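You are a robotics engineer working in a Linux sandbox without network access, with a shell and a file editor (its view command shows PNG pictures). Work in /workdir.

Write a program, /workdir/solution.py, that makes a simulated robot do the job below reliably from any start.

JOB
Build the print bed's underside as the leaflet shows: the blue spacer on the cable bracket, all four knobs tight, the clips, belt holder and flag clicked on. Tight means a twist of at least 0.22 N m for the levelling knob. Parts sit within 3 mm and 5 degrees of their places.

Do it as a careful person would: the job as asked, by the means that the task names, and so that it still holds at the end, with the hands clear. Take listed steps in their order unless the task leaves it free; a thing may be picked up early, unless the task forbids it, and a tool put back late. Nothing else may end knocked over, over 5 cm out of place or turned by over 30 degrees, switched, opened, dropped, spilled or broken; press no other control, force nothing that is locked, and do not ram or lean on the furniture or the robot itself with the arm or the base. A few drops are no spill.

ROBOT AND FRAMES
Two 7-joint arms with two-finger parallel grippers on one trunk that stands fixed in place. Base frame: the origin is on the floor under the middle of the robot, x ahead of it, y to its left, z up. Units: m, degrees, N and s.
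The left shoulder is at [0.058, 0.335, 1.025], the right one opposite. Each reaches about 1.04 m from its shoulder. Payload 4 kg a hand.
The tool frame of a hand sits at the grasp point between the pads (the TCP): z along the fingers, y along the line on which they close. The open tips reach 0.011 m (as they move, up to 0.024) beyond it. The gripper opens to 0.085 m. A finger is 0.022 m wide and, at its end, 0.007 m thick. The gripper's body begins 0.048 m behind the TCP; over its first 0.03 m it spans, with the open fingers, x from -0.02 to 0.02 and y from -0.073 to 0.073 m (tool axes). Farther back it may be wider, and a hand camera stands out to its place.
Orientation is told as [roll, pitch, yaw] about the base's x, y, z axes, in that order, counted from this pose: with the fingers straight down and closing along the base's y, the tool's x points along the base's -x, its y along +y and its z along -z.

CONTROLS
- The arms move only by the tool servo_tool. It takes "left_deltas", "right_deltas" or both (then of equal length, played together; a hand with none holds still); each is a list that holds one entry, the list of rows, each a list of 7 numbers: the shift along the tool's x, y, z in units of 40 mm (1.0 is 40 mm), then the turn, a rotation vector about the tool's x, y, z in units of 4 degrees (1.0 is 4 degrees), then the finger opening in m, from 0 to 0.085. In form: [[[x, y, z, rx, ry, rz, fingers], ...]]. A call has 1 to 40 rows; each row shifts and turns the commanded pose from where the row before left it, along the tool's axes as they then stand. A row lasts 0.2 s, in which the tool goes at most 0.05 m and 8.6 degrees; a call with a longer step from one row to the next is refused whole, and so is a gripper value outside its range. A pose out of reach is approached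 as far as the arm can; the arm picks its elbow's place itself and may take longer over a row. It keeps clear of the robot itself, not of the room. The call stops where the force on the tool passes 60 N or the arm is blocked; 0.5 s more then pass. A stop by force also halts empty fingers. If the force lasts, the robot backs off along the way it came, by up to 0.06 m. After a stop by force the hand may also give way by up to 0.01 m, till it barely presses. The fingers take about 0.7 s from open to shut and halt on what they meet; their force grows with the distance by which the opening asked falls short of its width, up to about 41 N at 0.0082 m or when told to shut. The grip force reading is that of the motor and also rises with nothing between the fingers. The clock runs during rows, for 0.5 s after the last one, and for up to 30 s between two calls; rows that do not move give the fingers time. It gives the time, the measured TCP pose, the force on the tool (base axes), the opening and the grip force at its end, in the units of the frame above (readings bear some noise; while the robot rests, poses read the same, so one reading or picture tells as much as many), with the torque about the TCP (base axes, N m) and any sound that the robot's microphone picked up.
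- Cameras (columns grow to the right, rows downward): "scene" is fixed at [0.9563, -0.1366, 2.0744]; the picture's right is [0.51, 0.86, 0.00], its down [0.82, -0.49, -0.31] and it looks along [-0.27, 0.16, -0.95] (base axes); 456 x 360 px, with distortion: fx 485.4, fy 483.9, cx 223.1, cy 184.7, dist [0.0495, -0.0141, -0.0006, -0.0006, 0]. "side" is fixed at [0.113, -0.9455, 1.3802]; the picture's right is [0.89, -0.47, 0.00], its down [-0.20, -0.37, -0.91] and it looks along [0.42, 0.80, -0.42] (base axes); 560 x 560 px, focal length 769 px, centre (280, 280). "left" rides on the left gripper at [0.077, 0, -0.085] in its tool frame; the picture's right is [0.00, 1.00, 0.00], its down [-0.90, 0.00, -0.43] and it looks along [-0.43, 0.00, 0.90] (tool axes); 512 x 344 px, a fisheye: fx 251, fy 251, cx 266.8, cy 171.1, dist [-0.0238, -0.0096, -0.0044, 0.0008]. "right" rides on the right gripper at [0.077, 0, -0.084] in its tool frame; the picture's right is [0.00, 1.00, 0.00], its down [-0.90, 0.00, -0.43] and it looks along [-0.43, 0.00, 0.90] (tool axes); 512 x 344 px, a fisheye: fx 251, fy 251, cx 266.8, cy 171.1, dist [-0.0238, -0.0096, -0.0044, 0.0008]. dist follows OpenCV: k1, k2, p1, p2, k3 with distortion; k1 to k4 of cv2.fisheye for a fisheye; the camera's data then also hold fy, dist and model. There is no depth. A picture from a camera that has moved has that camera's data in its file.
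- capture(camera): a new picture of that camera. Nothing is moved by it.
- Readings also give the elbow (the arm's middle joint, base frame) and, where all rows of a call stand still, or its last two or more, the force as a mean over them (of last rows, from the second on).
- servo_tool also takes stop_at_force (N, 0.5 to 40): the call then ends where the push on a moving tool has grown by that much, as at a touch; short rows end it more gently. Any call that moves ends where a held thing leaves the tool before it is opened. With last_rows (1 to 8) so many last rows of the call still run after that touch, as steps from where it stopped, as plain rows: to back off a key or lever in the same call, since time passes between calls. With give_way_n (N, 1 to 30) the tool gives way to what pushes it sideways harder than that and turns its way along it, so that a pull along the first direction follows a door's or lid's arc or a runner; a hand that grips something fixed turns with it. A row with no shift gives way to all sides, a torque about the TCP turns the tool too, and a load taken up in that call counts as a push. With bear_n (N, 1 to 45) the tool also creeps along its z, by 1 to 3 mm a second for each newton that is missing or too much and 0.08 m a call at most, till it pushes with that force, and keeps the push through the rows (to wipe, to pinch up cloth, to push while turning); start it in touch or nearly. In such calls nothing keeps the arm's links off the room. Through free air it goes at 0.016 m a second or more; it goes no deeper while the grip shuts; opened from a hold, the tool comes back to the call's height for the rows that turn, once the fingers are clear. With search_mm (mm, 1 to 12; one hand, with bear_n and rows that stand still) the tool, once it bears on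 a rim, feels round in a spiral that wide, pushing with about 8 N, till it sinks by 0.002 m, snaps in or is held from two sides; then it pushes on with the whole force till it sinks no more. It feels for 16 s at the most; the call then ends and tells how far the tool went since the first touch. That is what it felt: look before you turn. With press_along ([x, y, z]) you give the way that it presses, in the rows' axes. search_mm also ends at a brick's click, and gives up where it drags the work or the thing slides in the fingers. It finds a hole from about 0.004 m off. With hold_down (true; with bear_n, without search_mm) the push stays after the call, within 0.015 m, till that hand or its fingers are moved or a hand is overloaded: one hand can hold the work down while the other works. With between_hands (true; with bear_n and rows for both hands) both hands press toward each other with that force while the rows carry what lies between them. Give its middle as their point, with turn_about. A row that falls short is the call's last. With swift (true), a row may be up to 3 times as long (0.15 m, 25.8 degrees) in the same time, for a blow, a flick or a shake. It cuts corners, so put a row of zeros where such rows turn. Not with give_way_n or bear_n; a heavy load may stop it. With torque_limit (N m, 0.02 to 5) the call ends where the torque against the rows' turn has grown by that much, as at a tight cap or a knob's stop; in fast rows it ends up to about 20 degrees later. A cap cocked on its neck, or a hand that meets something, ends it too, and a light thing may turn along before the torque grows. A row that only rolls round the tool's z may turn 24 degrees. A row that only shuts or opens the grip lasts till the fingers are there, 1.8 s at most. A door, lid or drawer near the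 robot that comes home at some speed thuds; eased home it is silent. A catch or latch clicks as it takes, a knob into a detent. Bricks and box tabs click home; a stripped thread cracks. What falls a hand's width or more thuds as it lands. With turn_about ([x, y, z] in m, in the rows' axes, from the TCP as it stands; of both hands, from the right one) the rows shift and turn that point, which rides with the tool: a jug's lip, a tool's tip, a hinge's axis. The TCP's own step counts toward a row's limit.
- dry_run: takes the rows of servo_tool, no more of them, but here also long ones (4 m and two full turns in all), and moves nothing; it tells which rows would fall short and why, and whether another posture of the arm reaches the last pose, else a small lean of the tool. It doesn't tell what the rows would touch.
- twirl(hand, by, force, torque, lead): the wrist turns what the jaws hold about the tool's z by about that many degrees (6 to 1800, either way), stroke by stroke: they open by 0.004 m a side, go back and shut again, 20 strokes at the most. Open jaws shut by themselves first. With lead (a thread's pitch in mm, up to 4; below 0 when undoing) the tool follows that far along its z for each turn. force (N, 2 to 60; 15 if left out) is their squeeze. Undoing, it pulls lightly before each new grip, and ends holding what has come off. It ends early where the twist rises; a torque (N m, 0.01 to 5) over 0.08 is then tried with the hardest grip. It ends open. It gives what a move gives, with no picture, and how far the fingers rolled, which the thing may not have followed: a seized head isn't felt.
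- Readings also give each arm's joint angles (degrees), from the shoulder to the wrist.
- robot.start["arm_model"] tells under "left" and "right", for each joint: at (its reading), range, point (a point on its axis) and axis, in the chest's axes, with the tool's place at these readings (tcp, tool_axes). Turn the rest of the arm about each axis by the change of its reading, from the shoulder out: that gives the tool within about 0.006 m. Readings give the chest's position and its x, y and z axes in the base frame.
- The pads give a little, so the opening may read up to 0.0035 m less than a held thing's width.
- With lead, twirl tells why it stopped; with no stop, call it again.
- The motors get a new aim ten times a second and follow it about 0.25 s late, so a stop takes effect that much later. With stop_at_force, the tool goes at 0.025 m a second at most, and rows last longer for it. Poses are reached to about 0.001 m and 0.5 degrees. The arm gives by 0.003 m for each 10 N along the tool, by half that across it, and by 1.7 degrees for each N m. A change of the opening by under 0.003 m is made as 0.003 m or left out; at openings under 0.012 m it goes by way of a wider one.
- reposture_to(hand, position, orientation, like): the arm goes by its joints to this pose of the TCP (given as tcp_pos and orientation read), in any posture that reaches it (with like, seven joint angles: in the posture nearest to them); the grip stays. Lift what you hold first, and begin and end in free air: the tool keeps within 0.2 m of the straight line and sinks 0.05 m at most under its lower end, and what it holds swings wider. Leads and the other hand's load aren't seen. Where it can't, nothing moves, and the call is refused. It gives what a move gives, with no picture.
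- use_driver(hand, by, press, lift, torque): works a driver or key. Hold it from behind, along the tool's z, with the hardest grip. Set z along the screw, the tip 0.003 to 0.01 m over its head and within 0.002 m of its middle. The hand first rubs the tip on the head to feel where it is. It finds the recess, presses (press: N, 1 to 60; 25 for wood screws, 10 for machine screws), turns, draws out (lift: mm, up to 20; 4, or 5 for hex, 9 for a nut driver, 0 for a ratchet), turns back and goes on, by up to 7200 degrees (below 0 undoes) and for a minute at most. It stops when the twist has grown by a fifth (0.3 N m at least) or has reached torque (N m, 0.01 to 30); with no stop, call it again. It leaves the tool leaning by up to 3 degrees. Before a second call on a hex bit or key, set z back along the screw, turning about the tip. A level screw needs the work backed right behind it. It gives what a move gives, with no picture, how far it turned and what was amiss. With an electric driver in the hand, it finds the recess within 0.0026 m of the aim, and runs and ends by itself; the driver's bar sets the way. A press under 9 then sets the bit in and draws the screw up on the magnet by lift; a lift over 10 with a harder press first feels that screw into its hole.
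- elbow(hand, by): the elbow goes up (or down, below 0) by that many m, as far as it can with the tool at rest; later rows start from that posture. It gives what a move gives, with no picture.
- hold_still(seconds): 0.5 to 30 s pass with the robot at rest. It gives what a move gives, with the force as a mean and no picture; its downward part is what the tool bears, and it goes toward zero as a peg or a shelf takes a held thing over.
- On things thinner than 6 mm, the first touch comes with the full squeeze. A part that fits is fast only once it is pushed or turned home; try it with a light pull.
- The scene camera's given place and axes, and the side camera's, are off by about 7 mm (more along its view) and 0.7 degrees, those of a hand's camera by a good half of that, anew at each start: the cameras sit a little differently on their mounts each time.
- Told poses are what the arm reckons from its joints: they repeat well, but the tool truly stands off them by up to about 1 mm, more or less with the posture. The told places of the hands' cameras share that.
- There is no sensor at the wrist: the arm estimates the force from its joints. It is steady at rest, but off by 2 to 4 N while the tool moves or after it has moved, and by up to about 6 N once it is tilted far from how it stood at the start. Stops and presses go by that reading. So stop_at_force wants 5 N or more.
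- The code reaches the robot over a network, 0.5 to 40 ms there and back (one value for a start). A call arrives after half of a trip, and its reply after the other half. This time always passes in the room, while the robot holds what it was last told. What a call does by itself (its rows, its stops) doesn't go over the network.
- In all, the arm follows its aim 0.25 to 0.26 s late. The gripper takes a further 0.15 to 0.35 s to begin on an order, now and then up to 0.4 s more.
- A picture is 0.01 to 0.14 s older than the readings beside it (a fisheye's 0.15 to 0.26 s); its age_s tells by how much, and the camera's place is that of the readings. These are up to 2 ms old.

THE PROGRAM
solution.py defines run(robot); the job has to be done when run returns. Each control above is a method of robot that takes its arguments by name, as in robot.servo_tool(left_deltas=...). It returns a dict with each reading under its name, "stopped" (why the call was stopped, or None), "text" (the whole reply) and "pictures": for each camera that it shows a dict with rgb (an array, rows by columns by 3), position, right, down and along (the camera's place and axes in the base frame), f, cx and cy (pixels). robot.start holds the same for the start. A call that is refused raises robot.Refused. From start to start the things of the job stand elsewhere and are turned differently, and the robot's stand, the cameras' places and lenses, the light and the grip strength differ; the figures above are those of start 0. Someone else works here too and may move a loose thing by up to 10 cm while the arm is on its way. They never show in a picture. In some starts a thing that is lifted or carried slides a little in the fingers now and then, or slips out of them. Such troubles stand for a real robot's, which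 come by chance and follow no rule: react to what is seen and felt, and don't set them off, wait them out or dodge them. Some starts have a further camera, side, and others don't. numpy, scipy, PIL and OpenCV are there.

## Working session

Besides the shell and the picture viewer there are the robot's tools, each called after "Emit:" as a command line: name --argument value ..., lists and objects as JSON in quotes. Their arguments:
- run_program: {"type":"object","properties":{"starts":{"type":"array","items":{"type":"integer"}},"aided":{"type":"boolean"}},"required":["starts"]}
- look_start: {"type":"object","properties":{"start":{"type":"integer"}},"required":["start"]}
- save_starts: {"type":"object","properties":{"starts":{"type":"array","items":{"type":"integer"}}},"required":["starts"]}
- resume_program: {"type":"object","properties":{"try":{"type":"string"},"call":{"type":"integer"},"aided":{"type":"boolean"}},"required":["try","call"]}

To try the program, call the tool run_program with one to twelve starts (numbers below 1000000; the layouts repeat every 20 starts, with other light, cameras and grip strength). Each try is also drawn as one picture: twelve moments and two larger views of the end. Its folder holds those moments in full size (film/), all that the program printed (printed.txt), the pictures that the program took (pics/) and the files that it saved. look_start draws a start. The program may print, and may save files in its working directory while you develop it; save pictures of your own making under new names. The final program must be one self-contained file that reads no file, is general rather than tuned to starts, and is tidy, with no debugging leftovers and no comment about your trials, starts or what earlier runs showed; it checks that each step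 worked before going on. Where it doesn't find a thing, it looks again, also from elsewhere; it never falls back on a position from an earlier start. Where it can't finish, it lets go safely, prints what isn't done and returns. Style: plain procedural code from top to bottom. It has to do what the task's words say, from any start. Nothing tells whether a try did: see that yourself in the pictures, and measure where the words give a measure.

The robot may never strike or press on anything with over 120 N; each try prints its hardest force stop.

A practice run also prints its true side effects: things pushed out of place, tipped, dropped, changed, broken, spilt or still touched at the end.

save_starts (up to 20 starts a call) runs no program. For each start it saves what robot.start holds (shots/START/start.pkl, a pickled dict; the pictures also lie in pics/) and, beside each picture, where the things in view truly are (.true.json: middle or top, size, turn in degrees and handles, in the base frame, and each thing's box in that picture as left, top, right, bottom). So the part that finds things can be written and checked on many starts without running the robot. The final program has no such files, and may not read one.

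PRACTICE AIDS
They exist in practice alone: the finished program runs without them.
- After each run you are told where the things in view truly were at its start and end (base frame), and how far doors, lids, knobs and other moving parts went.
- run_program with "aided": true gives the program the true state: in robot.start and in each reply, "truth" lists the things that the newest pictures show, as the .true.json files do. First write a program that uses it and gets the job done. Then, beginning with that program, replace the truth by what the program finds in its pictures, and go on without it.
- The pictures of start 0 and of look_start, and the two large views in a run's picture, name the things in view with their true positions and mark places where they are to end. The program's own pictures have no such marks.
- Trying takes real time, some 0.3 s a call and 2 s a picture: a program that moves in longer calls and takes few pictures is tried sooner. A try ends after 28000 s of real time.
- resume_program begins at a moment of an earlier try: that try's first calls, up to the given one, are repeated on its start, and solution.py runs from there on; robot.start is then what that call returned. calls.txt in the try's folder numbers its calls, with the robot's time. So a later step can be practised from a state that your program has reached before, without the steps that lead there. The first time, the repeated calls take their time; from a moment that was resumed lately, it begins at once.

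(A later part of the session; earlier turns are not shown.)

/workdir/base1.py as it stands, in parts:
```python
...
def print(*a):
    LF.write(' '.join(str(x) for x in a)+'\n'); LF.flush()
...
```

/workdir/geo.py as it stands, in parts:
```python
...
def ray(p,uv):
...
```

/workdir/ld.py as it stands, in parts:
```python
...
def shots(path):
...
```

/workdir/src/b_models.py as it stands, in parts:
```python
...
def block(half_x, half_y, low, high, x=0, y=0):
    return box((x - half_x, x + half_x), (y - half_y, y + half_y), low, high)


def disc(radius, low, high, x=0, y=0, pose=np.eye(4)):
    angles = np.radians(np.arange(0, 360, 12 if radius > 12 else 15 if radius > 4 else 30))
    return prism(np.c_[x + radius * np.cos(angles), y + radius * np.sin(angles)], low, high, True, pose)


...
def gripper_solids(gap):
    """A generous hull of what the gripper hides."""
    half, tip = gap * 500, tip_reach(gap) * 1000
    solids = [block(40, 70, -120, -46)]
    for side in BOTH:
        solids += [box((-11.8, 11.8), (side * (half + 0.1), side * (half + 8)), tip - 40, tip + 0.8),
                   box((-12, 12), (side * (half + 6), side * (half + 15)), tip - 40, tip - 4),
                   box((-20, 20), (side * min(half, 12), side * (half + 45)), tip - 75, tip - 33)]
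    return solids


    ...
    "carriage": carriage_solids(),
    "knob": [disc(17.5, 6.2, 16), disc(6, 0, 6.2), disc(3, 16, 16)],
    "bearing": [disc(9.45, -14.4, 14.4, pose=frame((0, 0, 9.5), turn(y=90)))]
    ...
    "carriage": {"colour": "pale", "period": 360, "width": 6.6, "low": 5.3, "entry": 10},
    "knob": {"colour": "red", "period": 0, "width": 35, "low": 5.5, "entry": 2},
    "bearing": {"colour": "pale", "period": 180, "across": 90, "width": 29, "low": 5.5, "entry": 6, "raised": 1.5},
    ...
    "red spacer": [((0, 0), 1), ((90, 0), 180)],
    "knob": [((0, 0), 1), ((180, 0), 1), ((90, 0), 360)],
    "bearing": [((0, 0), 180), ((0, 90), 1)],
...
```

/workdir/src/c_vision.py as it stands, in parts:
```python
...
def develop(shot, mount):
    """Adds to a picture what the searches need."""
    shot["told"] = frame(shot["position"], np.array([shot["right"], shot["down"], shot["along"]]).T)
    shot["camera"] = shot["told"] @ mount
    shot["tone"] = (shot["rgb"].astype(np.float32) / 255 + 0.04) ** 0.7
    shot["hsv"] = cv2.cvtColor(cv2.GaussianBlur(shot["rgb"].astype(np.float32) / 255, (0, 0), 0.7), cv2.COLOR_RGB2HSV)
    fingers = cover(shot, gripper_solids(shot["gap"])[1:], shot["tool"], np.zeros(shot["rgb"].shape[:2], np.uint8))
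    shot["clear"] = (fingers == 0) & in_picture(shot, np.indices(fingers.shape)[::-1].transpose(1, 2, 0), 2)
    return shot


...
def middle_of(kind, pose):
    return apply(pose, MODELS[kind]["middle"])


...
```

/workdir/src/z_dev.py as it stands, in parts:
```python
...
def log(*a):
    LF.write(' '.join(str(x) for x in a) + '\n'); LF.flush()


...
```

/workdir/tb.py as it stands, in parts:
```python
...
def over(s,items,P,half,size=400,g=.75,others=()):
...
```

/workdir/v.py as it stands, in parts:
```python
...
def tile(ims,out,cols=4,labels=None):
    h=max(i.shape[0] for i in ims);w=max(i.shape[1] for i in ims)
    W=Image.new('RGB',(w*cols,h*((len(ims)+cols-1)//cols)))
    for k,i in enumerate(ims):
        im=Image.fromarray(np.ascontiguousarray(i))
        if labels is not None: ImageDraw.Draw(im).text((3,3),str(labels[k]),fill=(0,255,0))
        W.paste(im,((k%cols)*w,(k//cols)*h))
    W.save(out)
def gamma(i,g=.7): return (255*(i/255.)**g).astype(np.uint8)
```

```bash
cd /workdir && for s in 0 2 4; do echo "== $s"; grep -E "STEP|SETBACK|GAVE|plan|held|follow|down|searched|check|tight|home off|mounts" runs/014_start$s/log.txt | grep -v "^  \[" | sed 's/ rpy / /; s/, /,/g' | cut -c1-110 | awk '/^STEP 7/{exit} {print}' | head -85; done
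```

```text
== 0
mounts [-3.1,-2.3,-4.1] [-0.5,0.3,-0.1] [-5.2,3.7,2.2] rpy [-0.1,0.1,0.1] bed [689.7,74.5,750.1] rpy [0.0,0.0,
STEP 0 cable bracket call 17 t 31.0
   follow bed 0.84 [690.1,73.8,749.8] [-0.0,0.0,0.2]
   follow bed 0.8 [690.1,74.4,750.4] [0.0,-0.0,0.3]
   follow bed 0.79 [689.0,73.9,749.6] [-0.0,0.0,0.2]
   follow bed 0.78 [691.0,73.6,749.8] [0.0,0.0,0.6]
  plan left pitch 8 cost 37.1 take [821.7,199.4,782.0] [-170.0,-8.0,-89.9]
  SETBACK it slipped out of the fingers
   follow bed 0.69 [689.1,73.4,749.8] [0.0,0.0,0.2]
  plan left pitch 16 cost 27.2 take [823.6,192.8,781.4] [-175.0,-16.0,-71.5]
   held 0.58 [-0.4,-0.4,-0.1] [0.1,-0.2,-0.1]
   follow bed 0.76 [689.1,73.7,750.1] [-0.0,0.0,-0.1]
   down 7 off [-0.2,-0.2,27.6] entry 28.0
   down 11 off [0.4,-0.1,2.1] entry 28.0
   home off [0.4,-0.1,2.1] 
   follow bed 0.8 [688.9,73.5,750.3] [-0.0,-0.0,0.0]
   check cable bracket 0.84 [0.4,-0.6,-0.3] [0.2,0.1,0.0]
STEP 1 blue spacer call 51 t 83.1
  plan left pitch 4 cost 11.6 take [774.4,223.3,779.9] [180.0,-4.0,14.0]
   held 0.51 [0.2,0.4,-0.0] [0.0,0.2,-0.0]
   follow bed 0.74 [689.3,73.4,750.3] [-0.0,-0.0,-0.2]
   down 7 off [0.9,0.1,23.4] entry 24.0
   down 11 off [0.1,-0.1,22.0] entry 24.0
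   searched off [0.4,0.2,-0.6]
   home off [0.4,0.2,-0.6] 
   follow bed 0.83 [689.7,73.8,750.4] [-0.0,-0.0,-0.3]
   check blue spacer 0.66 [0.4,-0.0,-0.1] [0.0,0.1,0.1]
STEP 2 red spacer call 66 t 103.4
  plan left pitch 12 cost 12.2 take [723.9,223.9,781.0] [180.0,-12.0,0.3]
   held 0.48 [0.2,-0.3,-0.1] [0.0,0.1,0.0]
   follow bed 0.73 [688.8,74.0,750.2] [-0.0,-0.0,-0.4]
   down 7 off [0.4,-0.4,-0.5] entry 28.0
   home off [0.4,-0.4,-0.5] 
   follow bed 0.78 [688.9,73.8,750.0] [-0.0,0.0,-0.4]
   check red spacer 0.82 [0.4,-0.5,0.5] [0.0,-0.0,-0.6]
STEP 3 red spacer call 79 t 121.0
  plan left pitch 0 cost 0.1 take [682.2,224.0,779.2] [180.0,0.0,-1.0]
   held 0.56 [-0.1,-0.3,-0.1] [-0.0,-0.2,-0.0]
   follow bed 0.75 [689.4,74.3,750.5] [-0.0,0.0,-0.3]
   down 7 off [0.7,0.2,-0.3] entry 28.0
   home off [0.7,0.2,-0.3] 
   follow bed 0.76 [689.5,74.4,750.2] [-0.0,0.0,-0.3]
   check red spacer 0.79 [0.8,0.2,-0.1] [-0.0,0.2,-0.2]
STEP 4 red spacer call 92 t 138.2
  plan left pitch 0 cost 0.1 take [635.6,224.0,779.3] [180.0,0.0,-13.7]
   held 0.59 [0.2,-0.8,-0.1] [0.0,-0.3,-0.0]
   follow bed 0.81 [689.0,74.3,749.8] [-0.0,0.0,-0.3]
   down 7 off [0.5,-0.3,27.6] entry 28.0
   down 11 off [0.9,-0.6,27.5] entry 28.0
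   searched off [0.5,0.0,0.2]
   home off [0.5,0.0,0.2] 
   follow bed 0.82 [688.2,74.4,749.5] [-0.0,0.0,-0.3]
   check red spacer 0.64 [0.4,-0.2,0.2] [-0.0,0.1,0.2]
STEP 5 carriage call 107 t 161.1
  plan left pitch 0 cost 0.7 take [714.6,361.8,791.1] [180.0,0.0,0.1]
   held 0.63 [0.7,0.0,0.2] [0.0,0.2,0.1]
   follow bed 0.62 [688.9,73.7,750.4] [0.0,0.0,-0.2]
   down 7 off [0.4,-0.1,-0.7] entry 10.0
   home off [0.4,-0.1,-0.7] 
   follow bed 0.58 [689.1,74.2,750.0] [-0.0,0.0,-0.4]
   check carriage 0.68 [0.3,-0.5,-0.5] [-0.1,-0.6,0.0]
STEP 6 knob call 120 t 180.4
  plan left pitch 8 cost 8.2 take [696.8,-72.4,779.8] [180.0,-8.0,-17.4]
   held 0.51 [-0.1,0.1,0.1] [-0.0,0.1,0.0]
   follow bed 0.84 [689.2,73.9,750.4] [-0.0,-0.0,-0.3]
   down 7 off [0.4,-0.2,-0.6] entry 2.0
   follow bed 0.27 [695.8,69.9,750.1] [0.0,-0.0,-0.6]
  SETBACK it doesn't sit in its place
  plan left pitch 16 cost 16.3 take [691.6,-144.1,780.7] [180.0,-16.0,-15.8]
  SETBACK the hand didn't get where it was to go
  plan left pitch 16 cost 16.1 take [691.6,-142.0,780.7] [180.0,-16.0,-30.2]
   held 0.51 [-0.1,0.1,-0.0] [-0.0,-0.1,0.0]
   follow bed 0.33 [693.0,68.4,750.3] [-0.0,0.0,-0.2]
  SETBACK the bed isn't where it was
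   follow bed 0.36 [689.7,68.4,749.8] [-0.0,0.0,-0.1]
  plan left pitch 16 cost 16.4 take [694.3,-140.3,780.7] [180.0,-16.0,-63.6]
   held 0.53 [-0.4,-0.0,0.1] [-0.0,-0.1,-0.0]
   follow bed 0.37 [689.2,67.9,750.1] [-0.0,-0.0,0.4]
   down 7 off [2.3,0.5,9.3] entry 2.0
   down 11 off [2.7,0.5,9.3] entry 2.0
   searched off [-0.1,-1.3,9.3]
   held 0.38 [-0.4,0.0,0.0] [-0.0,0.2,-0.0]
   held slid 0.53 [-1.2,-0.1,6.6] [-0.0,-9.3,-0.0]
   follow bed 0.35 [689.6,68.2,750.2] [-0.0,-0.0,0.0]
   held 0.52 [0.6,0.1,-0.1] [0.0,0.0,-0.0]
== 2
mounts [-5.9,1.7,6.7] [0.2,-0.3,-0.0] [-0.2,-0.0,-1.8] rpy [-0.1,0.2,-0.1] bed [689.5,75.1,749.9] rpy [0.0,0.0
STEP 0 cable bracket call 17 t 31.7
   follow bed 0.85 [689.5,75.4,749.5] [0.0,0.0,-0.0]
   follow bed 0.83 [690.2,75.4,750.3] [0.0,-0.0,-0.0]
   follow bed 0.79 [689.6,74.9,749.7] [-0.0,0.0,-0.0]
   follow bed 0.81 [690.0,75.5,749.6] [0.0,0.0,-0.1]
  plan left pitch 8 cost 34.3 take [822.2,198.5,781.9] [-170.0,-8.0,-90.0]
   held 0.41 [0.3,-0.4,0.0] [0.0,-0.0,-0.1]
   held slid 0.41 [0.3,-0.4,0.0] [0.0,-0.0,-0.1]
   follow bed 0.77 [690.2,74.4,750.1] [-0.0,-0.0,-0.1]
   down 7 off [-0.2,0.0,4.7] entry 28.0
   down 11 off [-0.3,-0.1,4.5] entry 28.0
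   home off [-0.3,-0.1,4.5] 
   follow bed 0.75 [689.7,74.1,750.1] [-0.0,-0.0,-0.1]
   check cable bracket 0.75 [-0.7,-0.4,0.4] [0.2,-0.0,0.1]
STEP 1 blue spacer call 41 t 69.1
  plan left pitch 4 cost 11.6 take [775.6,225.0,779.8] [180.0,-4.0,-0.8]
   held 0.43 [0.4,-0.0,-0.0] [-0.0,-0.0,-0.0]
   held slid 0.46 [0.8,0.0,-0.7] [-0.0,-0.2,-0.0]
   follow bed 0.76 [689.6,74.1,750.2] [-0.0,-0.0,0.0]
   down 7 off [0.2,-0.1,22.6] entry 24.0
   down 11 off [0.3,0.0,22.1] entry 24.0
   searched off [-0.3,-0.5,-0.6]
   home off [-0.3,-0.5,-0.6] 
   follow bed 0.79 [689.8,74.1,750.1] [0.0,-0.0,-0.2]
   check blue spacer 0.62 [0.2,-0.4,0.1] [-0.0,0.2,-0.4]
STEP 2 red spacer call 56 t 91.2
  plan left pitch 12 cost 12.2 take [724.6,224.6,780.8] [180.0,-12.0,-0.1]
   held 0.49 [-0.2,-0.4,-0.0] [0.0,0.3,-0.0]
   follow bed 0.74 [689.5,74.0,750.3] [0.0,-0.0,-0.2]
   down 7 off [0.4,0.2,-0.2] entry 28.0
   home off [0.4,0.2,-0.2] 
   follow bed 0.75 [689.9,74.1,750.3] [0.0,-0.0,-0.1]
   check red spacer 0.71 [0.2,-0.5,0.7] [0.1,0.0,-0.2]
STEP 3 red spacer call 69 t 108.9
  plan left pitch 0 cost 0.1 take [683.1,224.6,779.1] [180.0,0.0,-0.8]
   held 0.55 [0.6,-0.1,-0.1] [0.0,-0.1,0.0]
   follow bed 0.77 [690.2,74.2,750.2] [0.0,0.0,0.0]
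   down 7 off [0.2,-0.4,-0.4] entry 28.0
   home off [0.2,-0.4,-0.4] 
   follow bed 0.78 [690.0,74.3,750.1] [0.0,0.0,-0.1]
   check red spacer 0.78 [0.6,-0.5,0.1] [0.1,0.2,0.0]
STEP 4 red spacer call 82 t 126.5
  plan left pitch 0 cost 0.1 take [636.0,224.5,779.1] [180.0,0.0,-16.0]
   held 0.51 [0.5,-0.3,-0.0] [-0.0,0.1,-0.0]
   follow bed 0.84 [689.9,73.9,750.3] [0.0,0.0,-0.1]
   down 7 off [0.5,0.3,26.0] entry 28.0
   down 11 off [0.3,0.3,-0.7] entry 28.0
   home off [0.3,0.3,-0.7] 
   follow bed 0.83 [689.9,73.9,749.9] [0.0,0.0,0.0]
   check red spacer 0.63 [0.3,-0.3,0.1] [0.0,-0.1,-0.5]
STEP 5 carriage call 96 t 145.0
  plan left pitch 0 cost 0.7 take [714.9,363.0,791.3] [180.0,0.0,0.0]
   held 0.61 [-0.3,0.2,-0.0] [-0.2,-0.0,0.1]
   follow bed 0.72 [690.3,74.0,750.1] [0.0,0.0,0.0]
   down 7 off [0.6,-0.2,-0.5] entry 10.0
   home off [0.6,-0.2,-0.5] 
   follow bed 0.63 [690.3,74.5,750.1] [0.0,0.0,-0.2]
   check carriage 0.67 [-0.1,-0.1,-0.3] [0.1,-0.3,0.1]
STEP 6 knob call 109 t 165.4
  plan left pitch 8 cost 8.2 take [697.7,-72.5,779.7] [180.0,-8.0,-15.4]
  SETBACK the fingers didn't get hold of it
  plan left pitch 16 cost 16.2 take [695.3,-140.0,780.5] [180.0,-16.0,-32.0]
   held 0.46 [-0.3,-0.0,-0.0] [-0.0,-0.0,-0.0]
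   follow bed 0.79 [690.3,73.8,750.2] [-0.0,-0.0,0.1]
   down 7 off [-0.1,0.0,-0.8] entry 2.0
   follow bed 0.37 [699.7,67.8,749.9] [0.0,0.0,0.2]
   check knob 0.25 [-0.6,-0.0,0.1] [-0.0,-0.0,-0.4]
  SETBACK it doesn't sit in its place
  plan left pitch 20 cost 20.3 take [762.0,-72.9,780.8] [180.0,-20.0,-18.0]
  SETBACK the hand didn't get where it was to go
  plan left pitch 32 cost 55.8 take [765.0,-138.8,780.7] [180.0,-32.0,-65.1]
   held 0.47 [0.0,0.3,0.0] [-0.0,-0.0,-0.0]
   follow bed 0.22 [703.5,68.1,749.9] [-0.0,0.0,-0.1]
  SETBACK the bed isn't where it was
   follow bed 0.33 [683.3,62.2,750.0] [-0.0,0.0,0.2]
  plan right pitch 12 cost 13.3 take [766.5,-152.7,780.1] [180.0,-12.0,32.2]
  SETBACK the fingers met something on the way down
  plan right pitch 20 cost 23.3 take [771.3,-158.0,780.7] [-180.0,-20.0,93.4]
  SETBACK the hand didn't get where it was to go
GAVE UP the knob couldn't be fitted
== 4
mounts [1.9,-2.5,2.3] [0.1,0.5,0.0] [-1.0,1.6,-4.0] rpy [-0.5,0.1,-0.1] bed [689.9,74.8,748.4] rpy [0.0,0.0,-0
STEP 0 cable bracket call 17 t 31.2
   follow bed 0.73 [689.8,74.2,748.2] [0.0,0.0,-0.0]
   follow bed 0.8 [690.6,74.9,748.5] [0.0,-0.0,-0.0]
   follow bed 0.71 [689.8,74.5,748.3] [-0.0,-0.0,-0.0]
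   follow bed 0.71 [689.6,74.4,748.2] [0.0,-0.0,-0.2]
  plan left pitch 8 cost 29.3 take [822.5,200.1,780.4] [-170.0,-8.0,-90.1]
   held 0.5 [-0.6,0.5,-0.1] [-0.0,-0.4,0.3]
   follow bed 0.73 [689.5,73.9,748.7] [-0.0,-0.0,-0.2]
   down 7 off [-0.3,-0.3,1.5] entry 28.0
   home off [-0.3,-0.3,1.5] 
   follow bed 0.72 [689.5,74.3,748.9] [-0.0,-0.0,-0.0]
   check cable bracket 0.76 [-0.3,-0.2,1.0] [0.0,0.3,-0.7]
STEP 1 blue spacer call 40 t 66.2
  plan left pitch 4 cost 11.7 take [775.0,224.6,778.3] [180.0,-4.0,-1.2]
   held 0.43 [0.7,-0.4,0.0] [-0.0,0.1,-0.0]
   held slid 0.43 [0.7,-0.4,0.0] [-0.0,0.1,-0.0]
   follow bed 0.74 [689.7,74.6,749.3] [-0.0,-0.0,-0.1]
   down 7 off [-0.0,0.2,22.8] entry 24.0
   down 11 off [0.4,0.1,22.6] entry 24.0
   searched off [-0.2,0.5,-0.9]
   home off [-0.2,0.5,-0.9] 
   follow bed 0.8 [689.9,74.3,748.9] [-0.0,-0.0,-0.1]
   check blue spacer 0.43 [0.1,0.7,-0.1] [-0.0,0.1,0.2]
STEP 2 red spacer call 55 t 88.7
  plan left pitch 12 cost 12.3 take [630.4,224.4,779.3] [180.0,-12.0,3.2]
   held 0.42 [0.0,0.3,-0.1] [0.0,0.1,-0.0]
   held slid 0.53 [1.2,0.2,-2.4] [0.1,2.3,-0.0]
   follow bed 0.67 [690.0,75.4,749.0] [0.0,-0.0,-0.4]
  SETBACK the hand doesn't reach its place with this grip
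  plan left pitch 12 cost 12.2 take [632.1,225.8,779.4] [180.0,-12.0,-9.7]
   held 0.55 [-0.1,0.6,-0.1] [-0.0,0.1,-0.0]
   follow bed 0.79 [689.6,73.9,748.4] [0.0,0.0,-0.2]
   down 7 off [0.2,-0.5,0.2] entry 28.0
   home off [0.2,-0.5,0.2] 
   follow bed 0.74 [689.4,74.5,748.6] [0.0,-0.0,-0.1]
   check red spacer 0.46 [0.4,-0.3,0.7] [-0.1,-0.2,0.6]
STEP 3 red spacer call 79 t 123.5
  plan left pitch 0 cost 0.2 take [729.3,224.8,777.5] [180.0,0.0,-17.0]
   held 0.45 [0.9,0.2,0.1] [-0.0,-0.1,-0.0]
   follow bed 0.69 [689.6,74.4,749.0] [0.0,0.0,-0.1]
   down 7 off [-0.5,-0.1,24.7] entry 28.0
   down 11 off [-0.6,-0.1,24.4] entry 28.0
   searched off [-2.0,-1.9,-2.5]
   home off [-2.0,-1.9,-2.5] 
   follow bed 0.72 [689.6,72.5,748.8] [0.0,0.0,0.1]
   check red spacer 0.71 [-0.2,0.0,0.3] [0.2,-0.0,-0.2]
STEP 4 red spacer call 94 t 160.6
  plan left pitch 0 cost 0.2 take [683.1,222.7,777.6] [180.0,0.0,1.1]
   held 0.44 [-0.2,-0.8,-0.1] [-0.0,-0.3,0.0]
   held slid 0.51 [1.5,-0.6,-2.4] [-0.0,-0.7,0.0]
   follow bed 0.74 [689.9,72.4,748.7] [0.0,0.0,0.0]
   down 7 off [-0.4,0.4,25.0] entry 28.0
   down 11 off [-0.4,0.3,24.9] entry 28.0
   searched off [-1.0,3.4,-2.5]
   home off [-1.0,3.4,-2.5] 
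   follow bed 0.76 [690.1,73.3,748.5] [0.0,0.0,-0.5]
   check red spacer 0.54 [0.6,0.3,0.3] [-0.1,0.1,0.7]
STEP 5 carriage call 109 t 185.7
  plan left pitch 0 cost 0.7 take [715.0,360.7,790.6] [180.0,0.0,-0.1]
   held 0.59 [-0.5,0.2,0.1] [0.1,0.2,-0.1]
   follow bed 0.69 [690.4,73.1,749.0] [-0.0,-0.0,-0.5]
   down 7 off [-0.4,0.1,0.1] entry 10.0
   home off [-0.4,0.1,0.1] 
   follow bed 0.58 [690.5,73.3,748.3] [-0.0,0.0,-0.5]
   check carriage 0.58 [-0.4,0.2,0.9] [-0.1,-0.3,-0.0]
STEP 6 knob call 122 t 205.7
  plan left pitch 8 cost 8.2 take [698.0,-74.3,778.2] [180.0,-8.0,-16.6]
   held 0.43 [0.4,0.2,0.1] [0.0,0.0,0.0]
   held slid 0.48 [-0.5,0.6,0.2] [-0.0,-19.1,-0.1]
   follow bed 0.79 [690.1,73.2,749.1] [-0.0,-0.0,-0.5]
   held 0.49 [0.4,0.5,-0.1] [-0.0,-0.0,-0.0]
   follow bed 0.76 [689.7,72.8,748.6] [-0.0,-0.0,-0.4]
   down 7 off [-0.1,-0.0,2.5] entry 2.0
   down 11 off [-0.0,-0.3,2.5] entry 2.0
   searched off [-2.9,1.1,-3.8]
   tight after 2477
   follow bed 0.76 [689.4,72.0,748.6] [-0.0,-0.0,-1.0]
   check knob 0.55 [0.1,0.2,-0.3] [-0.0,0.0,-0.2]
```

```bash
cd /workdir && cat tb.py ld.py v.py; grep -n -B1 "held 0" runs/014_start1/log.txt | grep shot
```

```text
import time,pickle
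exec(open('src/a_head.py').read()+open('src/b_models.py').read()+open('src/c_vision.py').read())
from ld import shots
np.set_printoptions(suppress=True,linewidth=200)
Z0=.7487
def F(x,y,yaw=0,z=0): return frame([x/1000,y/1000,Z0+z/1000],turn(z=yaw))
B0=F(690,75.4)
KIT=[('cable bracket',F(827,225.5,-90)),('blue spacer',F(777,225.5)),('carriage',F(715,363.8,0,12)),('belt holder',F(636.7,-72.6,90)),('flag',F(636.7,-136.6))]
KIT+=[('red spacer',F(x,225.5)) for x in (635.7,682.8,729.9)]+[('knob',F(x,y)) for x in (700.7,770.7) for y in (-72.6,-142.6)]
KIT+=[('clip',F(*p)) for p in [(636.7,-201.7),(636.6,-271.8),(700.7,-211.8)]]+[('bearing',F(*p,0,1.8)) for p in [(700.7,-272.5),(768.8,-272.5),(768.8,-212.4)]]
def amt(M): return np.round(np.r_[M[:3,3]*1000,spin_of(M[:3,:3])],2)
from v import zoom,gamma,tile
import geo
def over(s,items,P,half,size=400,g=.75,others=()):
    p=dict(s); C=s['camera']; p.update(position=C[:3,3],right=C[:3,0],down=C[:3,1],along=C[:3,2])
    q=zoom(p,P,half,size); im=gamma(q['rgb'],g).copy()
    for k,M in items:
        idx=edges_in_view(s,k,M,others)
        for u in geo.project(q,apply(M,MODELS[k]['points'][idx])):
            if abs(u).max()<5000: cv2.circle(im,(int(u[0]*16),int(u[1]*16)),12,(0,255,0),-1,cv2.LINE_AA,4)
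    return im
import pickle,cv2,numpy as np
def shots(path):
    out=[]
    with open(path,'rb') as f:
        while True:
            try: d=pickle.load(f)
            except EOFError: return out
            if isinstance(d,dict) and 'png' in d: d['rgb']=cv2.imdecode(np.frombuffer(d.pop('png'),np.uint8),1)
            out.append(d)
import pickle,numpy as np,cv2
from geo import *
from PIL import Image,ImageDraw
def zoom(p,P,half=.035,size=420):
    """virtual upright pinhole view centred on P"""
    o=np.array(p['position']); a=np.array(P)-o; d=np.linalg.norm(a); a/=d
    r=-np.array(p['right']); r=r-a*(r@a); r/=np.linalg.norm(r); dn=np.cross(a,r)
    f=size/2/(half/d); g=(np.arange(size)-(size-1)/2)/f
    U,V=np.meshgrid(g,g); uv=project(p,o+a+U[...,None]*r+V[...,None]*dn).astype(np.float32)
    q={'position':o,'right':r,'down':dn,'along':a,'f':f,'cx':(size-1)/2,'cy':(size-1)/2,'n':p.get('n')}
    q['rgb']=cv2.remap(p['rgb'],uv[...,0],uv[...,1],cv2.INTER_CUBIC); return q
def tile(ims,out,cols=4,labels=None):
    h=max(i.shape[0] for i in ims);w=max(i.shape[1] for i in ims)
    W=Image.new('RGB',(w*cols,h*((len(ims)+cols-1)//cols)))
    for k,i in enumerate(ims):
        im=Image.fromarray(np.ascontiguousarray(i))
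        if labels is not None: ImageDraw.Draw(im).text((3,3),str(labels[k]),fill=(0,255,0))
        W.paste(im,((k%cols)*w,(k//cols)*h))
    W.save(out)
def gamma(i,g=.7): return (255*(i/255.)**g).astype(np.uint8)
52-   shot 34 left
77-   shot 48 left
104-   shot 63 left
126-   shot 76 left
148-   shot 89 left
175-   shot 104 left
197-   shot 117 left
202-   shot 119 left
313-   shot 220 left
435-   shot 335 left
```

```bash
cd /workdir && cat > t4.py <<'E'
exec(open('tb.py').read())
import sys
ims=[];lab=[]
for run,ns in (('014_start1',(34,48,63,89,117,220)),):
    S={s['n']:s for s in shots(f'runs/{run}/shots.pkl')}
    for n in ns:
        s=S[n]; develop(s,s['job']['mount'][s['hand']]); k,h=s['job']['held']; M=s['tool']@h
        P=middle_of(k,M)
        ims+= [over(s,[],P,.028,330),over(s,[(k,M)],P,.028,330)]; lab+=[n,n]
tile(ims,'tmp/a.png',4,lab)
E
python t4.py
```

```text
(no output)
```

View /workdir/tmp/a.png

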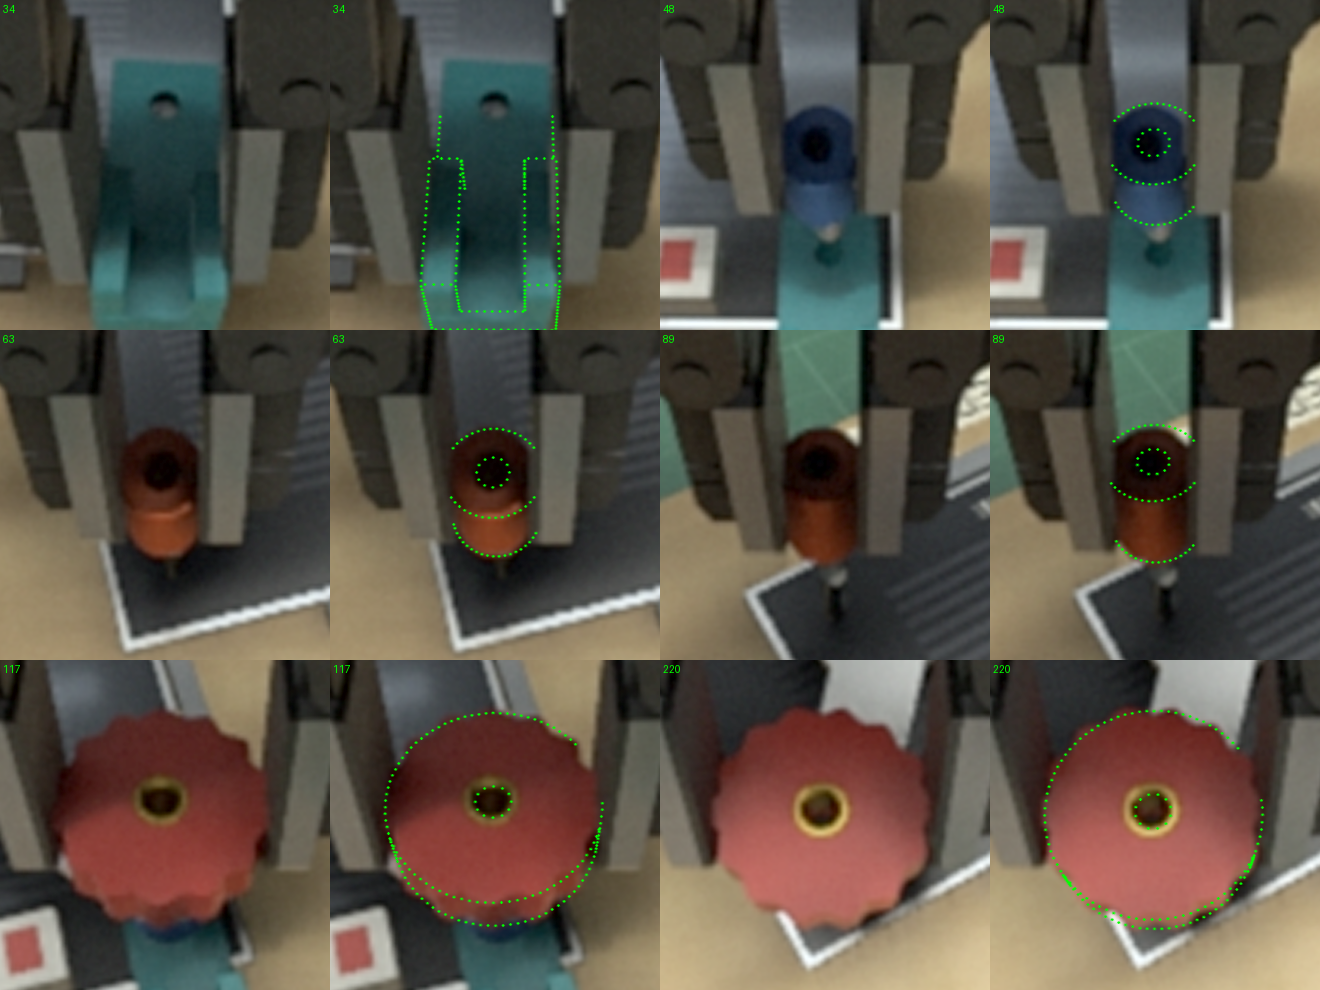

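```bash
cd /workdir && cat > sh.sh <<'E'
#!/bin/bash
# sh.sh RUN from to : compact log lines of calls from..to
awk -v a=$2 -v b=$3 '/^  \[[0-9]+\]/{n=substr($1,2)+0} n>=a&&n<=b' runs/$1/log.txt | sed -E "s/, /,/g; s/STOP stopped in row ([0-9]+) \((left|right) hand\): /S\1 /; s/'//g; s/torque_limit/tl/; s/stop_at_force/sf/; s/ +/ /g; s/the torque grew by.*/TQ/; s/np.float64//g" | cut -c1-${4:-135}
E
chmod +x sh.sh; grep -n "SETBACK" -B3 runs/014_start0/log.txt | grep "^[0-9]*-  \[" | cut -c1-20 | head -4; ./sh.sh 014_start0 126 150; grep -c "torque grew" runs/014_start0/log.txt
```

```text
49-  [31] t52.4 l  7
50-  [32] t54.0 l  2
51-  [33] t55.9 l  2
908-  [823] t943.8 l
 [126] t191.2 l 15 [762.5,148.8,817.4] [-0.2,8.1,164.5] F [1.4,-0.2,0.2] Tz 0.1 g 34.5 40.4 q7 -6 
 shot 127 left
 held 0.51 [-0.1,0.1,0.1] rpy [-0.0,0.1,0.0]
 follow bed 0.84 [689.2,73.9,750.4] rpy [-0.0,-0.0,-0.3]
 [128] t192.2 l 2 [761.9,149.5,815.5] [-0.2,8.1,164.5] F [1.3,-0.9,0.0] Tz 0.1 g 34.5 40.1 q7 -6 
 [129] t192.9 l 1 [761.7,149.3,813.6] [-0.2,8.1,164.5] F [1.0,-0.5,0.3] Tz 0.07 g 34.5 40.3 q7 -6 
 [130] t193.8 l 2 {sf: 7} [762.1,149.1,810.0] [0.0,8.1,164.5] F [0.3,-0.7,3.4] Tz 0.05 g 34.5 39.8 q7 -6 
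 down 7 off [0.4,-0.2,-0.6] entry 2.0
 [131] t196.1 l 9 [761.9,147.4,810.3] [-0.3,8.0,-122.6] F [-0.6,2.9,-1.2] Tz 0.02 g 34.8 40.9 q7 -76 
 [132] t200.2 l 18 {tl: 0.35} [764.5,151.2,810.6] [-0.1,8.1,93.1] F [2.5,3.3,-2.7] Tz -0.02 g 34.5 40.8 q7 70 
 [133] t201.9 l 2 [763.9,151.1,811.4] [-0.1,8.1,93.1] F [1.4,0.5,0.8] Tz 0.0 g 44.4 0.0 q7 70 
 [134] t206.5 l 20 [761.8,143.4,811.4] [-0.2,11.7,-118.7] F [1.2,0.5,0.6] Tz 0.1 g 44.4 0.0 q7 -84 
 [135] t208.0 l 2 [761.8,143.6,811.6] [-0.2,11.7,-118.6] F [1.3,1.0,0.7] Tz 0.16 g 34.5 41.3 q7 -84 
 [136] t212.3 l 19 {tl: 0.35} [764.0,154.0,811.5] [0.0,12.1,89.3] F [1.6,2.3,-0.2] Tz 0.06 g 34.5 40.9 q7 74 
 [137] t213.6 l 2 [764.0,153.6,811.3] [0.0,12.1,89.3] F [1.4,0.5,-0.5] Tz -0.01 g 44.4 0.1 q7 74 
 [138] t217.9 l 19 [760.8,144.0,809.9] [0.0,12.2,-118.8] F [0.9,-0.1,0.2] Tz 0.12 g 44.4 0.0 q7 -84 
 [139] t219.9 l 2 [761.1,143.7,811.2] [0.0,12.3,-118.9] F [0.6,-0.1,0.3] Tz 0.07 g 35.7 40.8 q7 -84 
 [140] t224.2 l 19 {tl: 0.35} [764.1,154.3,811.1] [0.1,12.1,89.0] F [2.1,0.7,1.6] Tz 0.03 g 35.7 40.4 q7 74 
 [141] t225.5 l 2 [763.8,153.4,811.5] [0.1,12.1,89.0] F [1.1,-0.5,0.8] Tz -0.01 g 44.4 0.2 q7 74 
 [142] t230.1 l 19 [761.2,143.8,810.7] [-0.1,12.2,-118.7] F [1.4,-0.1,0.6] Tz 0.18 g 44.4 0.0 q7 -84 
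 [143] t231.9 l 2 [761.4,144.1,811.0] [-0.1,12.2,-118.8] F [1.5,0.0,0.5] Tz 0.18 g 36.0 40.5 q7 -84 
 [144] t236.4 l 19 {tl: 0.35} [764.0,154.5,810.9] [0.0,12.1,89.2] F [1.1,0.4,2.4] Tz 0.16 g 36.0 40.2 q7 74 
 [145] t237.7 l 2 [763.3,154.5,810.4] [0.0,12.0,89.2] F [1.0,0.4,1.0] Tz 0.09 g 44.7 0.0 q7 74 
 [146] t242.2 l 19 [760.9,144.0,810.2] [0.1,11.9,-118.9] F [1.1,0.3,1.2] Tz 0.17 g 44.7 0.0 q7 -84 
 [147] t243.8 l 2 [760.9,144.3,810.3] [0.1,11.9,-118.9] F [0.9,0.3,1.5] Tz 0.18 g 35.7 40.7 q7 -84 
 [148] t248.1 l 19 {tl: 0.35} [763.9,154.3,810.3] [0.0,12.0,89.2] F [2.2,1.4,-0.7] Tz 0.09 g 35.7 41.1 q7 74 
 [149] t249.4 l 2 [763.6,153.8,810.4] [0.0,12.0,89.2] F [0.8,-0.1,-0.3] Tz -0.03 g 44.4 0.0 q7 74 
 [150] t253.7 l 19 [761.2,143.4,811.1] [-0.2,11.9,-118.7] F [1.7,-0.2,0.6] Tz 0.11 g 44.4 0.1 q7 -84 
605
```

```bash
cd /workdir && ./sh.sh 014_start2 109 119;  for s in 0 2; do awk '/^STEP 6/{p=1} p&&/^  \[/{if($0~/torque grew/){c++}else{if(c>3)print "   ...",c,"torque stops before",$1; c=0}}' runs/014_start$s/log.txt | head -12; done
```

```text
 [110] t167.6 l 7 [697.5,-72.4,833.6] [0.1,8.1,163.0] F [-0.8,0.0,0.1] Tz 0.1 g 53.1 0.0 q7 -17 
 shot 111 left
 seen [(knob,[700.8,-73.3,750.0],0,0,(0.69))]
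 plan left pitch 8 cost 8.2 take [697.7,-72.5,779.7] rpy [180.0,-8.0,-15.4]
 [112] t169.0 l 3 [697.6,-72.1,806.4] [0.0,8.1,164.6] F [-0.6,1.0,2.0] Tz 0.04 g 53.1 0.0 q7 -19 
 [113] t170.9 l 7 {sf: 10} [698.4,-72.6,778.9] [0.1,8.1,164.6] F [-0.9,0.1,0.8] Tz 0.04 g 53.1 0.0 q7 -19 
 [114] t172.7 l 2 [698.4,-72.6,779.2] [0.1,8.1,164.6] F [0.1,-0.1,1.1] Tz 0.0 g 0.0 34.9 q7 -19 
 SETBACK the fingers didnt get hold of it
 [115] t174.0 l 2 [698.4,-72.6,779.2] [0.1,8.1,164.6] F [0.1,0.0,1.0] Tz 0.0 g 10.7 0.0 q7 -19 
 truth [(levelling knob,[0.771,-0.073,0.757],-90.0,0),(levelling knob,[0.771,-0.143,0.757],-90.0,0),(levelling knob,[0.727,-0.089,0.757
 [117] t176.7 l 10 [695.4,-140.9,836.0] [0.1,15.7,153.0] F [-1.2,-0.5,0.1] Tz -0.06 g 53.6 0.0 q7 -12 
 shot 118 left
 seen [(knob,[700.6,-143.4,750.0],-2,0,(0.71))]
 plan left pitch 16 cost 16.2 take [695.3,-140.0,780.5] rpy [180.0,-16.0,-32.0]
 [119] t178.1 l 3 [695.7,-140.0,808.8] [0.0,15.9,148.0] F [-0.2,0.6,0.8] Tz 0.02 g 53.6 0.1 q7 -7 
   ... 14 torque stops before [202]
   ... 108 torque stops before [313]
   ... 64 torque stops before [380]
   ... 60 torque stops before [444]
   ... 73 torque stops before [521]
   ... 68 torque stops before [593]
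   ... 72 torque stops before [668]
   ... 75 torque stops before [746]
   ... 71 torque stops before [820]
   ... 20 torque stops before [204]
   ... 104 torque stops before [311]
   ... 91 torque stops before [405]
   ... 115 torque stops before [523]
   ... 96 torque stops before [622]
   ... 144 torque stops before [770]
   ... 99 torque stops before [872]
   ... 101 torque stops before [976]
   ... 112 torque stops before [1091]
```

```bash
cd /workdir && ./sh.sh 014_start1 325 362 230; ./sh.sh 014_start0 28 36 200
```

```text
 [325] t647.2 l 2 [756.1,-9.7,794.7] [0.0,32.0,-141.7] F [0.2,1.1,0.6] Tz 0.03 g 10.8 0.1 q7 -77 
 truth [(levelling knob,[0.804,0.003,0.783],-170.0,0),(levelling knob,[0.816,-0.139,0.757],-87.0,0),(levelling knob,[0.794,0.153,0.783],149.0,0),(levelling knob,[0.747,-0.143,0.757],-87.0,0)]
 [327] t650.4 l 13 [693.1,-143.7,835.5] [-0.1,20.1,-178.3] F [2.5,2.0,0.4] Tz 0.02 g 52.8 0.0 q7 -43 
 shot 328 left
 seen [(flag,[682.4,-140.2,749.0],3,0,(0.66))]
 [329] t652.5 l 6 [737.5,-141.1,834.8] [0.0,23.9,166.6] F [1.0,0.7,2.0] Tz 0.19 g 52.8 0.0 q7 -25 
 shot 330 left
 seen [(knob,[746.9,-142.9,749.0],-1,0,(0.73))]
 plan left pitch 24 cost 24.4 take [737.9,-140.3,779.9] rpy [180.0,-24.0,-16.1]
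 [331] t653.8 l 3 [737.2,-140.4,807.3] [-0.1,23.9,163.8] F [1.6,0.1,1.7] Tz 0.13 g 52.8 0.2 q7 -22 
 [332] t655.7 l 7 {sf: 10} [737.2,-140.5,779.6] [-0.2,23.8,163.8] F [-1.9,0.9,2.4] Tz 0.29 g 52.8 0.1 q7 -23 
 [333] t657.2 l 2 [737.3,-140.6,780.1] [-0.2,23.9,163.8] F [-1.9,0.9,2.3] Tz 0.29 g 34.4 46.2 q7 -23 
 [334] t660.7 l 15 [754.5,0.5,818.0] [0.1,24.1,164.4] F [0.9,1.9,2.3] Tz 0.04 g 34.4 46.5 q7 -11 
 shot 335 left
 held 0.51 [-0.1,-0.2,0.0] rpy [-0.0,-0.1,-0.0]
 follow bed 0.25 [706.8,78.1,748.9] rpy [-0.0,0.0,0.1]
 SETBACK the bed isnt where it was
 [336] t663.5 l 11 [738.1,-137.6,791.7] [0.3,24.4,149.2] F [2.2,0.5,2.5] Tz 0.17 g 34.4 46.5 q7 -4 
 [337] t664.9 l 4 {sf: 8} [738.7,-138.0,780.1] [0.3,24.6,149.2] F [1.8,0.9,5.0] Tz 0.09 g 34.4 46.2 q7 -4 
 [338] t666.2 l 2 [737.9,-137.8,777.3] [0.0,23.9,149.1] F [2.0,0.3,0.5] Tz 0.02 g 45.2 0.0 q7 -4 
 truth [(levelling knob,[0.804,0.003,0.783],-170.0,0),(levelling knob,[0.816,-0.139,0.757],-87.0,0),(levelling knob,[0.794,0.153,0.783],149.0,0),(levelling knob,[0.747,-0.144,0.757],-102.0,0)]
 [340] t672.1 l 27 [643.4,67.3,894.3] [0.4,-4.9,7.4] F [0.5,-0.8,0.2] Tz 0.19 g 45.2 0.1 q7 133 
 shot 341 left
 follow bed 0.27 [705.2,76.5,748.9] rpy [-0.0,0.0,-0.3]
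 [342] t676.6 l 18 [741.3,-133.4,833.4] [0.0,27.6,118.9] F [0.8,-0.1,0.7] Tz 0.09 g 53.2 0.1 q7 34 
 shot 343 left
 seen [(knob,[747.0,-143.3,749.0],0,0,(0.64))]
 plan left pitch 28 cost 28.4 take [741.6,-134.0,779.9] rpy [180.0,-28.0,-60.3]
 [344] t677.9 l 3 [741.8,-134.0,807.4] [0.3,28.1,119.5] F [2.1,0.6,1.1] Tz -0.01 g 53.2 0.1 q7 35 
 [345] t679.8 l 7 {sf: 10} [741.8,-134.0,778.9] [0.3,28.0,120.0] F [1.9,-0.6,1.6] Tz 0.06 g 53.2 0.0 q7 35 
 [346] t681.3 l 2 [741.9,-134.0,779.3] [0.3,28.0,120.0] F [1.8,-0.6,1.6] Tz 0.06 g 35.2 47.2 q7 35 
 [347] t685.0 l 16 [794.2,9.5,820.9] [-0.1,28.3,153.4] F [-0.1,1.7,5.5] Tz 0.24 g 35.2 47.0 q7 6 
 [348] t686.4 l 4 [795.3,8.8,821.2] [0.0,28.3,154.0] F [-1.2,3.0,8.7] Tz 0.22 g 35.2 46.8 q7 5 
 [349] t687.7 l 4 [795.5,8.9,821.1] [0.0,28.4,153.3] F [0.3,2.1,11.4] Tz 0.17 g 35.2 46.8 q7 6 
 SETBACK the hand didnt get where it was to go
 [350] t690.4 l 11 [734.8,-137.9,779.3] [0.1,26.9,150.0] F [1.2,1.1,0.9] Tz 0.11 g 34.4 46.8 q7 -6 
 [351] t691.5 l 2 [738.4,-138.1,792.0] [-0.2,28.0,149.4] F [0.1,0.8,-0.5] Tz -0.03 g 34.4 47.1 q7 -5 
 [352] t692.8 l 4 {sf: 8} [738.4,-138.1,778.6] [-0.1,28.1,149.4] F [1.5,-0.2,3.6] Tz 0.24 g 34.4 46.4 q7 -5 
 [353] t694.1 l 2 [737.6,-138.0,776.4] [-0.1,28.1,149.4] F [1.6,0.2,0.4] Tz 0.02 g 45.2 0.1 q7 -5 
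 truth [(levelling knob,[0.804,0.003,0.783],-170.0,0),(levelling knob,[0.816,-0.139,0.757],-87.0,0),(levelling knob,[0.794,0.153,0.783],149.0,0),(levelling knob,[0.748,-0.144,0.757],-68.0,0)]
 [355] t696.3 l 8 [737.4,-137.6,834.4] [-0.1,28.1,149.4] F [2.1,-0.1,1.0] Tz 0.08 g 53.2 0.0 q7 -5 
 shot 356 left
 seen [(knob,[748.0,-143.8,749.0],7,0,(0.66))]
 plan left pitch 28 cost 28.3 take [739.5,-137.2,779.9] rpy [180.0,-28.0,-38.0]
 [357] t698.2 l 6 [739.2,-137.1,807.1] [0.2,28.3,142.3] F [0.3,-0.1,0.8] Tz 0.25 g 53.2 0.0 q7 5 
 [358] t700.1 l 7 {sf: 10} [739.4,-137.2,779.8] [0.2,28.3,142.3] F [0.9,-0.1,0.9] Tz 0.17 g 53.2 0.1 q7 5 
 [359] t701.7 l 2 [739.2,-137.4,780.2] [0.3,28.0,142.3] F [0.4,1.0,0.1] Tz 0.04 g 35.2 46.5 q7 5 
 [360] t705.2 l 15 [795.0,9.9,822.0] [-0.2,28.2,153.3] F [1.1,1.0,4.7] Tz 0.15 g 35.2 46.7 q7 6 
 [361] t706.5 l 4 [794.8,9.7,822.0] [-0.2,28.3,153.9] F [1.1,2.3,8.1] Tz 0.19 g 34.8 46.9 q7 6 
 [362] t707.8 l 4 [795.1,9.5,822.0] [-0.1,28.2,153.6] F [0.5,2.3,11.2] Tz 0.2 g 34.8 46.8 q7 6 
 SETBACK the hand didnt get where it was to go
 [28] t49.3 l 13 [822.7,200.3,836.9] [-10.0,8.4,90.5] F [0.6,0.2,0.9] Tz -0.03 g 38.0 0.0 q7 75 
 shot 29 left
 seen [(cable bracket,[825.8,224.1,750.1],-90,0,(0.82))]
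 plan left pitch 8 cost 37.1 take [821.7,199.4,782.0] rpy [-170.0,-8.0,-89.9]
 [30] t50.5 l 3 [821.6,198.9,809.4] [-10.2,7.9,89.9] F [0.9,-0.6,0.8] Tz 0.04 g 38.0 0.1 q7 75 
 [31] t52.4 l 7 {sf: 10} [822.2,199.1,781.3] [-10.2,7.9,90.0] F [0.9,0.1,1.4] Tz -0.01 g 38.0 0.1 q7 74 
 [32] t54.0 l 2 [822.2,199.1,781.6] [-10.2,7.9,90.0] F [1.1,0.2,1.8] Tz -0.02 g 21.2 41.3 q7 74 
 [33] t55.9 l 21 [811.9,182.4,820.8] [-5.8,9.2,118.4] F [1.0,1.2,0.0] Tz -0.02 g 0.0 32.1 q7 44 S8 the held thing left the tool; the commanded pose is now the 
 SETBACK it slipped out of the fingers
 [34] t57.2 l 2 [812.0,182.5,820.8] [-5.8,9.2,118.4] F [0.9,1.0,0.4] Tz 0.04 g 10.7 0.1 q7 44 
 truth [(cable bracket,[0.825,0.199,0.758],-161.0,0)]
 [36] t61.3 l 18 [750.3,162.7,921.5] [-0.5,-5.2,18.9] F [1.0,0.1,0.4] Tz 0.09 g 10.7 0.1 q7 137 
 shot 37 left
 follow bed 0.69 [689.1,73.4,749.8] rpy [0.0,0.0,0.2]
 seen [(cable bracket,[818.0,213.1,750.0],-71,0,(0.54)),(blue spacer,[775.3,223.1,750.1],-1,0,(0.74)),(red spacer,[635.0,223.0,750.1],-2,0,(0.83)),(red spacer,[681.8,223.1,750.1],-1,0,(0.82)),(red spa
```

```bash
cd /workdir
python - <<'E'
import re
p='src/b_models.py'; s=open(p).read()
s=s.replace("solids = [block(40, 70, -120, -46)]","solids = [block(40, 70, -120, -76), block(22, 74, -76, -46)]")
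s=s.replace('disc(6, 0, 6.2), disc(3, 16, 16)]','disc(6, 0, 6.2), disc(2.85, 16, 16), disc(4.3, 16, 16)]')
s=s.replace('"width": 35, "low": 5.5, "entry": 2}','"width": 35, "low": 3, "entry": 1.8}')
s=s.replace('"knob": [((0, 0), 1), ((180, 0), 1), ((90, 0), 360)],','"knob": [((0, 0), 1), ((180, 0), 1), ((90, 0), 360), ((28, 0), 360)],')
open(p,'w').write(s)
p='src/c_vision.py'; s=open(p).read()
s=s.replace('gripper_solids(shot["gap"])[1:]','gripper_solids(shot["gap"])[2:]')
open(p,'w').write(s)
E
cat > t5.py <<'E'
exec(open('tb.py').read())
S={s['n']:s for s in shots('runs/014_start1/shots.pkl')}
print(list(S))
ims=[]
for n in (19,21,23,25,104,213):
    if n in S:
        s=S[n]; develop(s,s['job']['mount'][s['hand']]); im=gamma(s['rgb']).copy(); im[~s['clear']]//=2
        ims.append(im[::-1,::-1])
tile(ims,'tmp/a.png',3)
E
python t5.py
```

```text
[3, 4, 6, 8, 10, 13, 15, 17, 19, 22, 25, 27, 29, 34, 41, 43, 48, 56, 58, 63, 69, 71, 76, 82, 84, 89, 97, 99, 104, 110, 112, 117, 119, 213, 215, 220, 328, 330, 335, 341, 343, 356, 369, 382]
```

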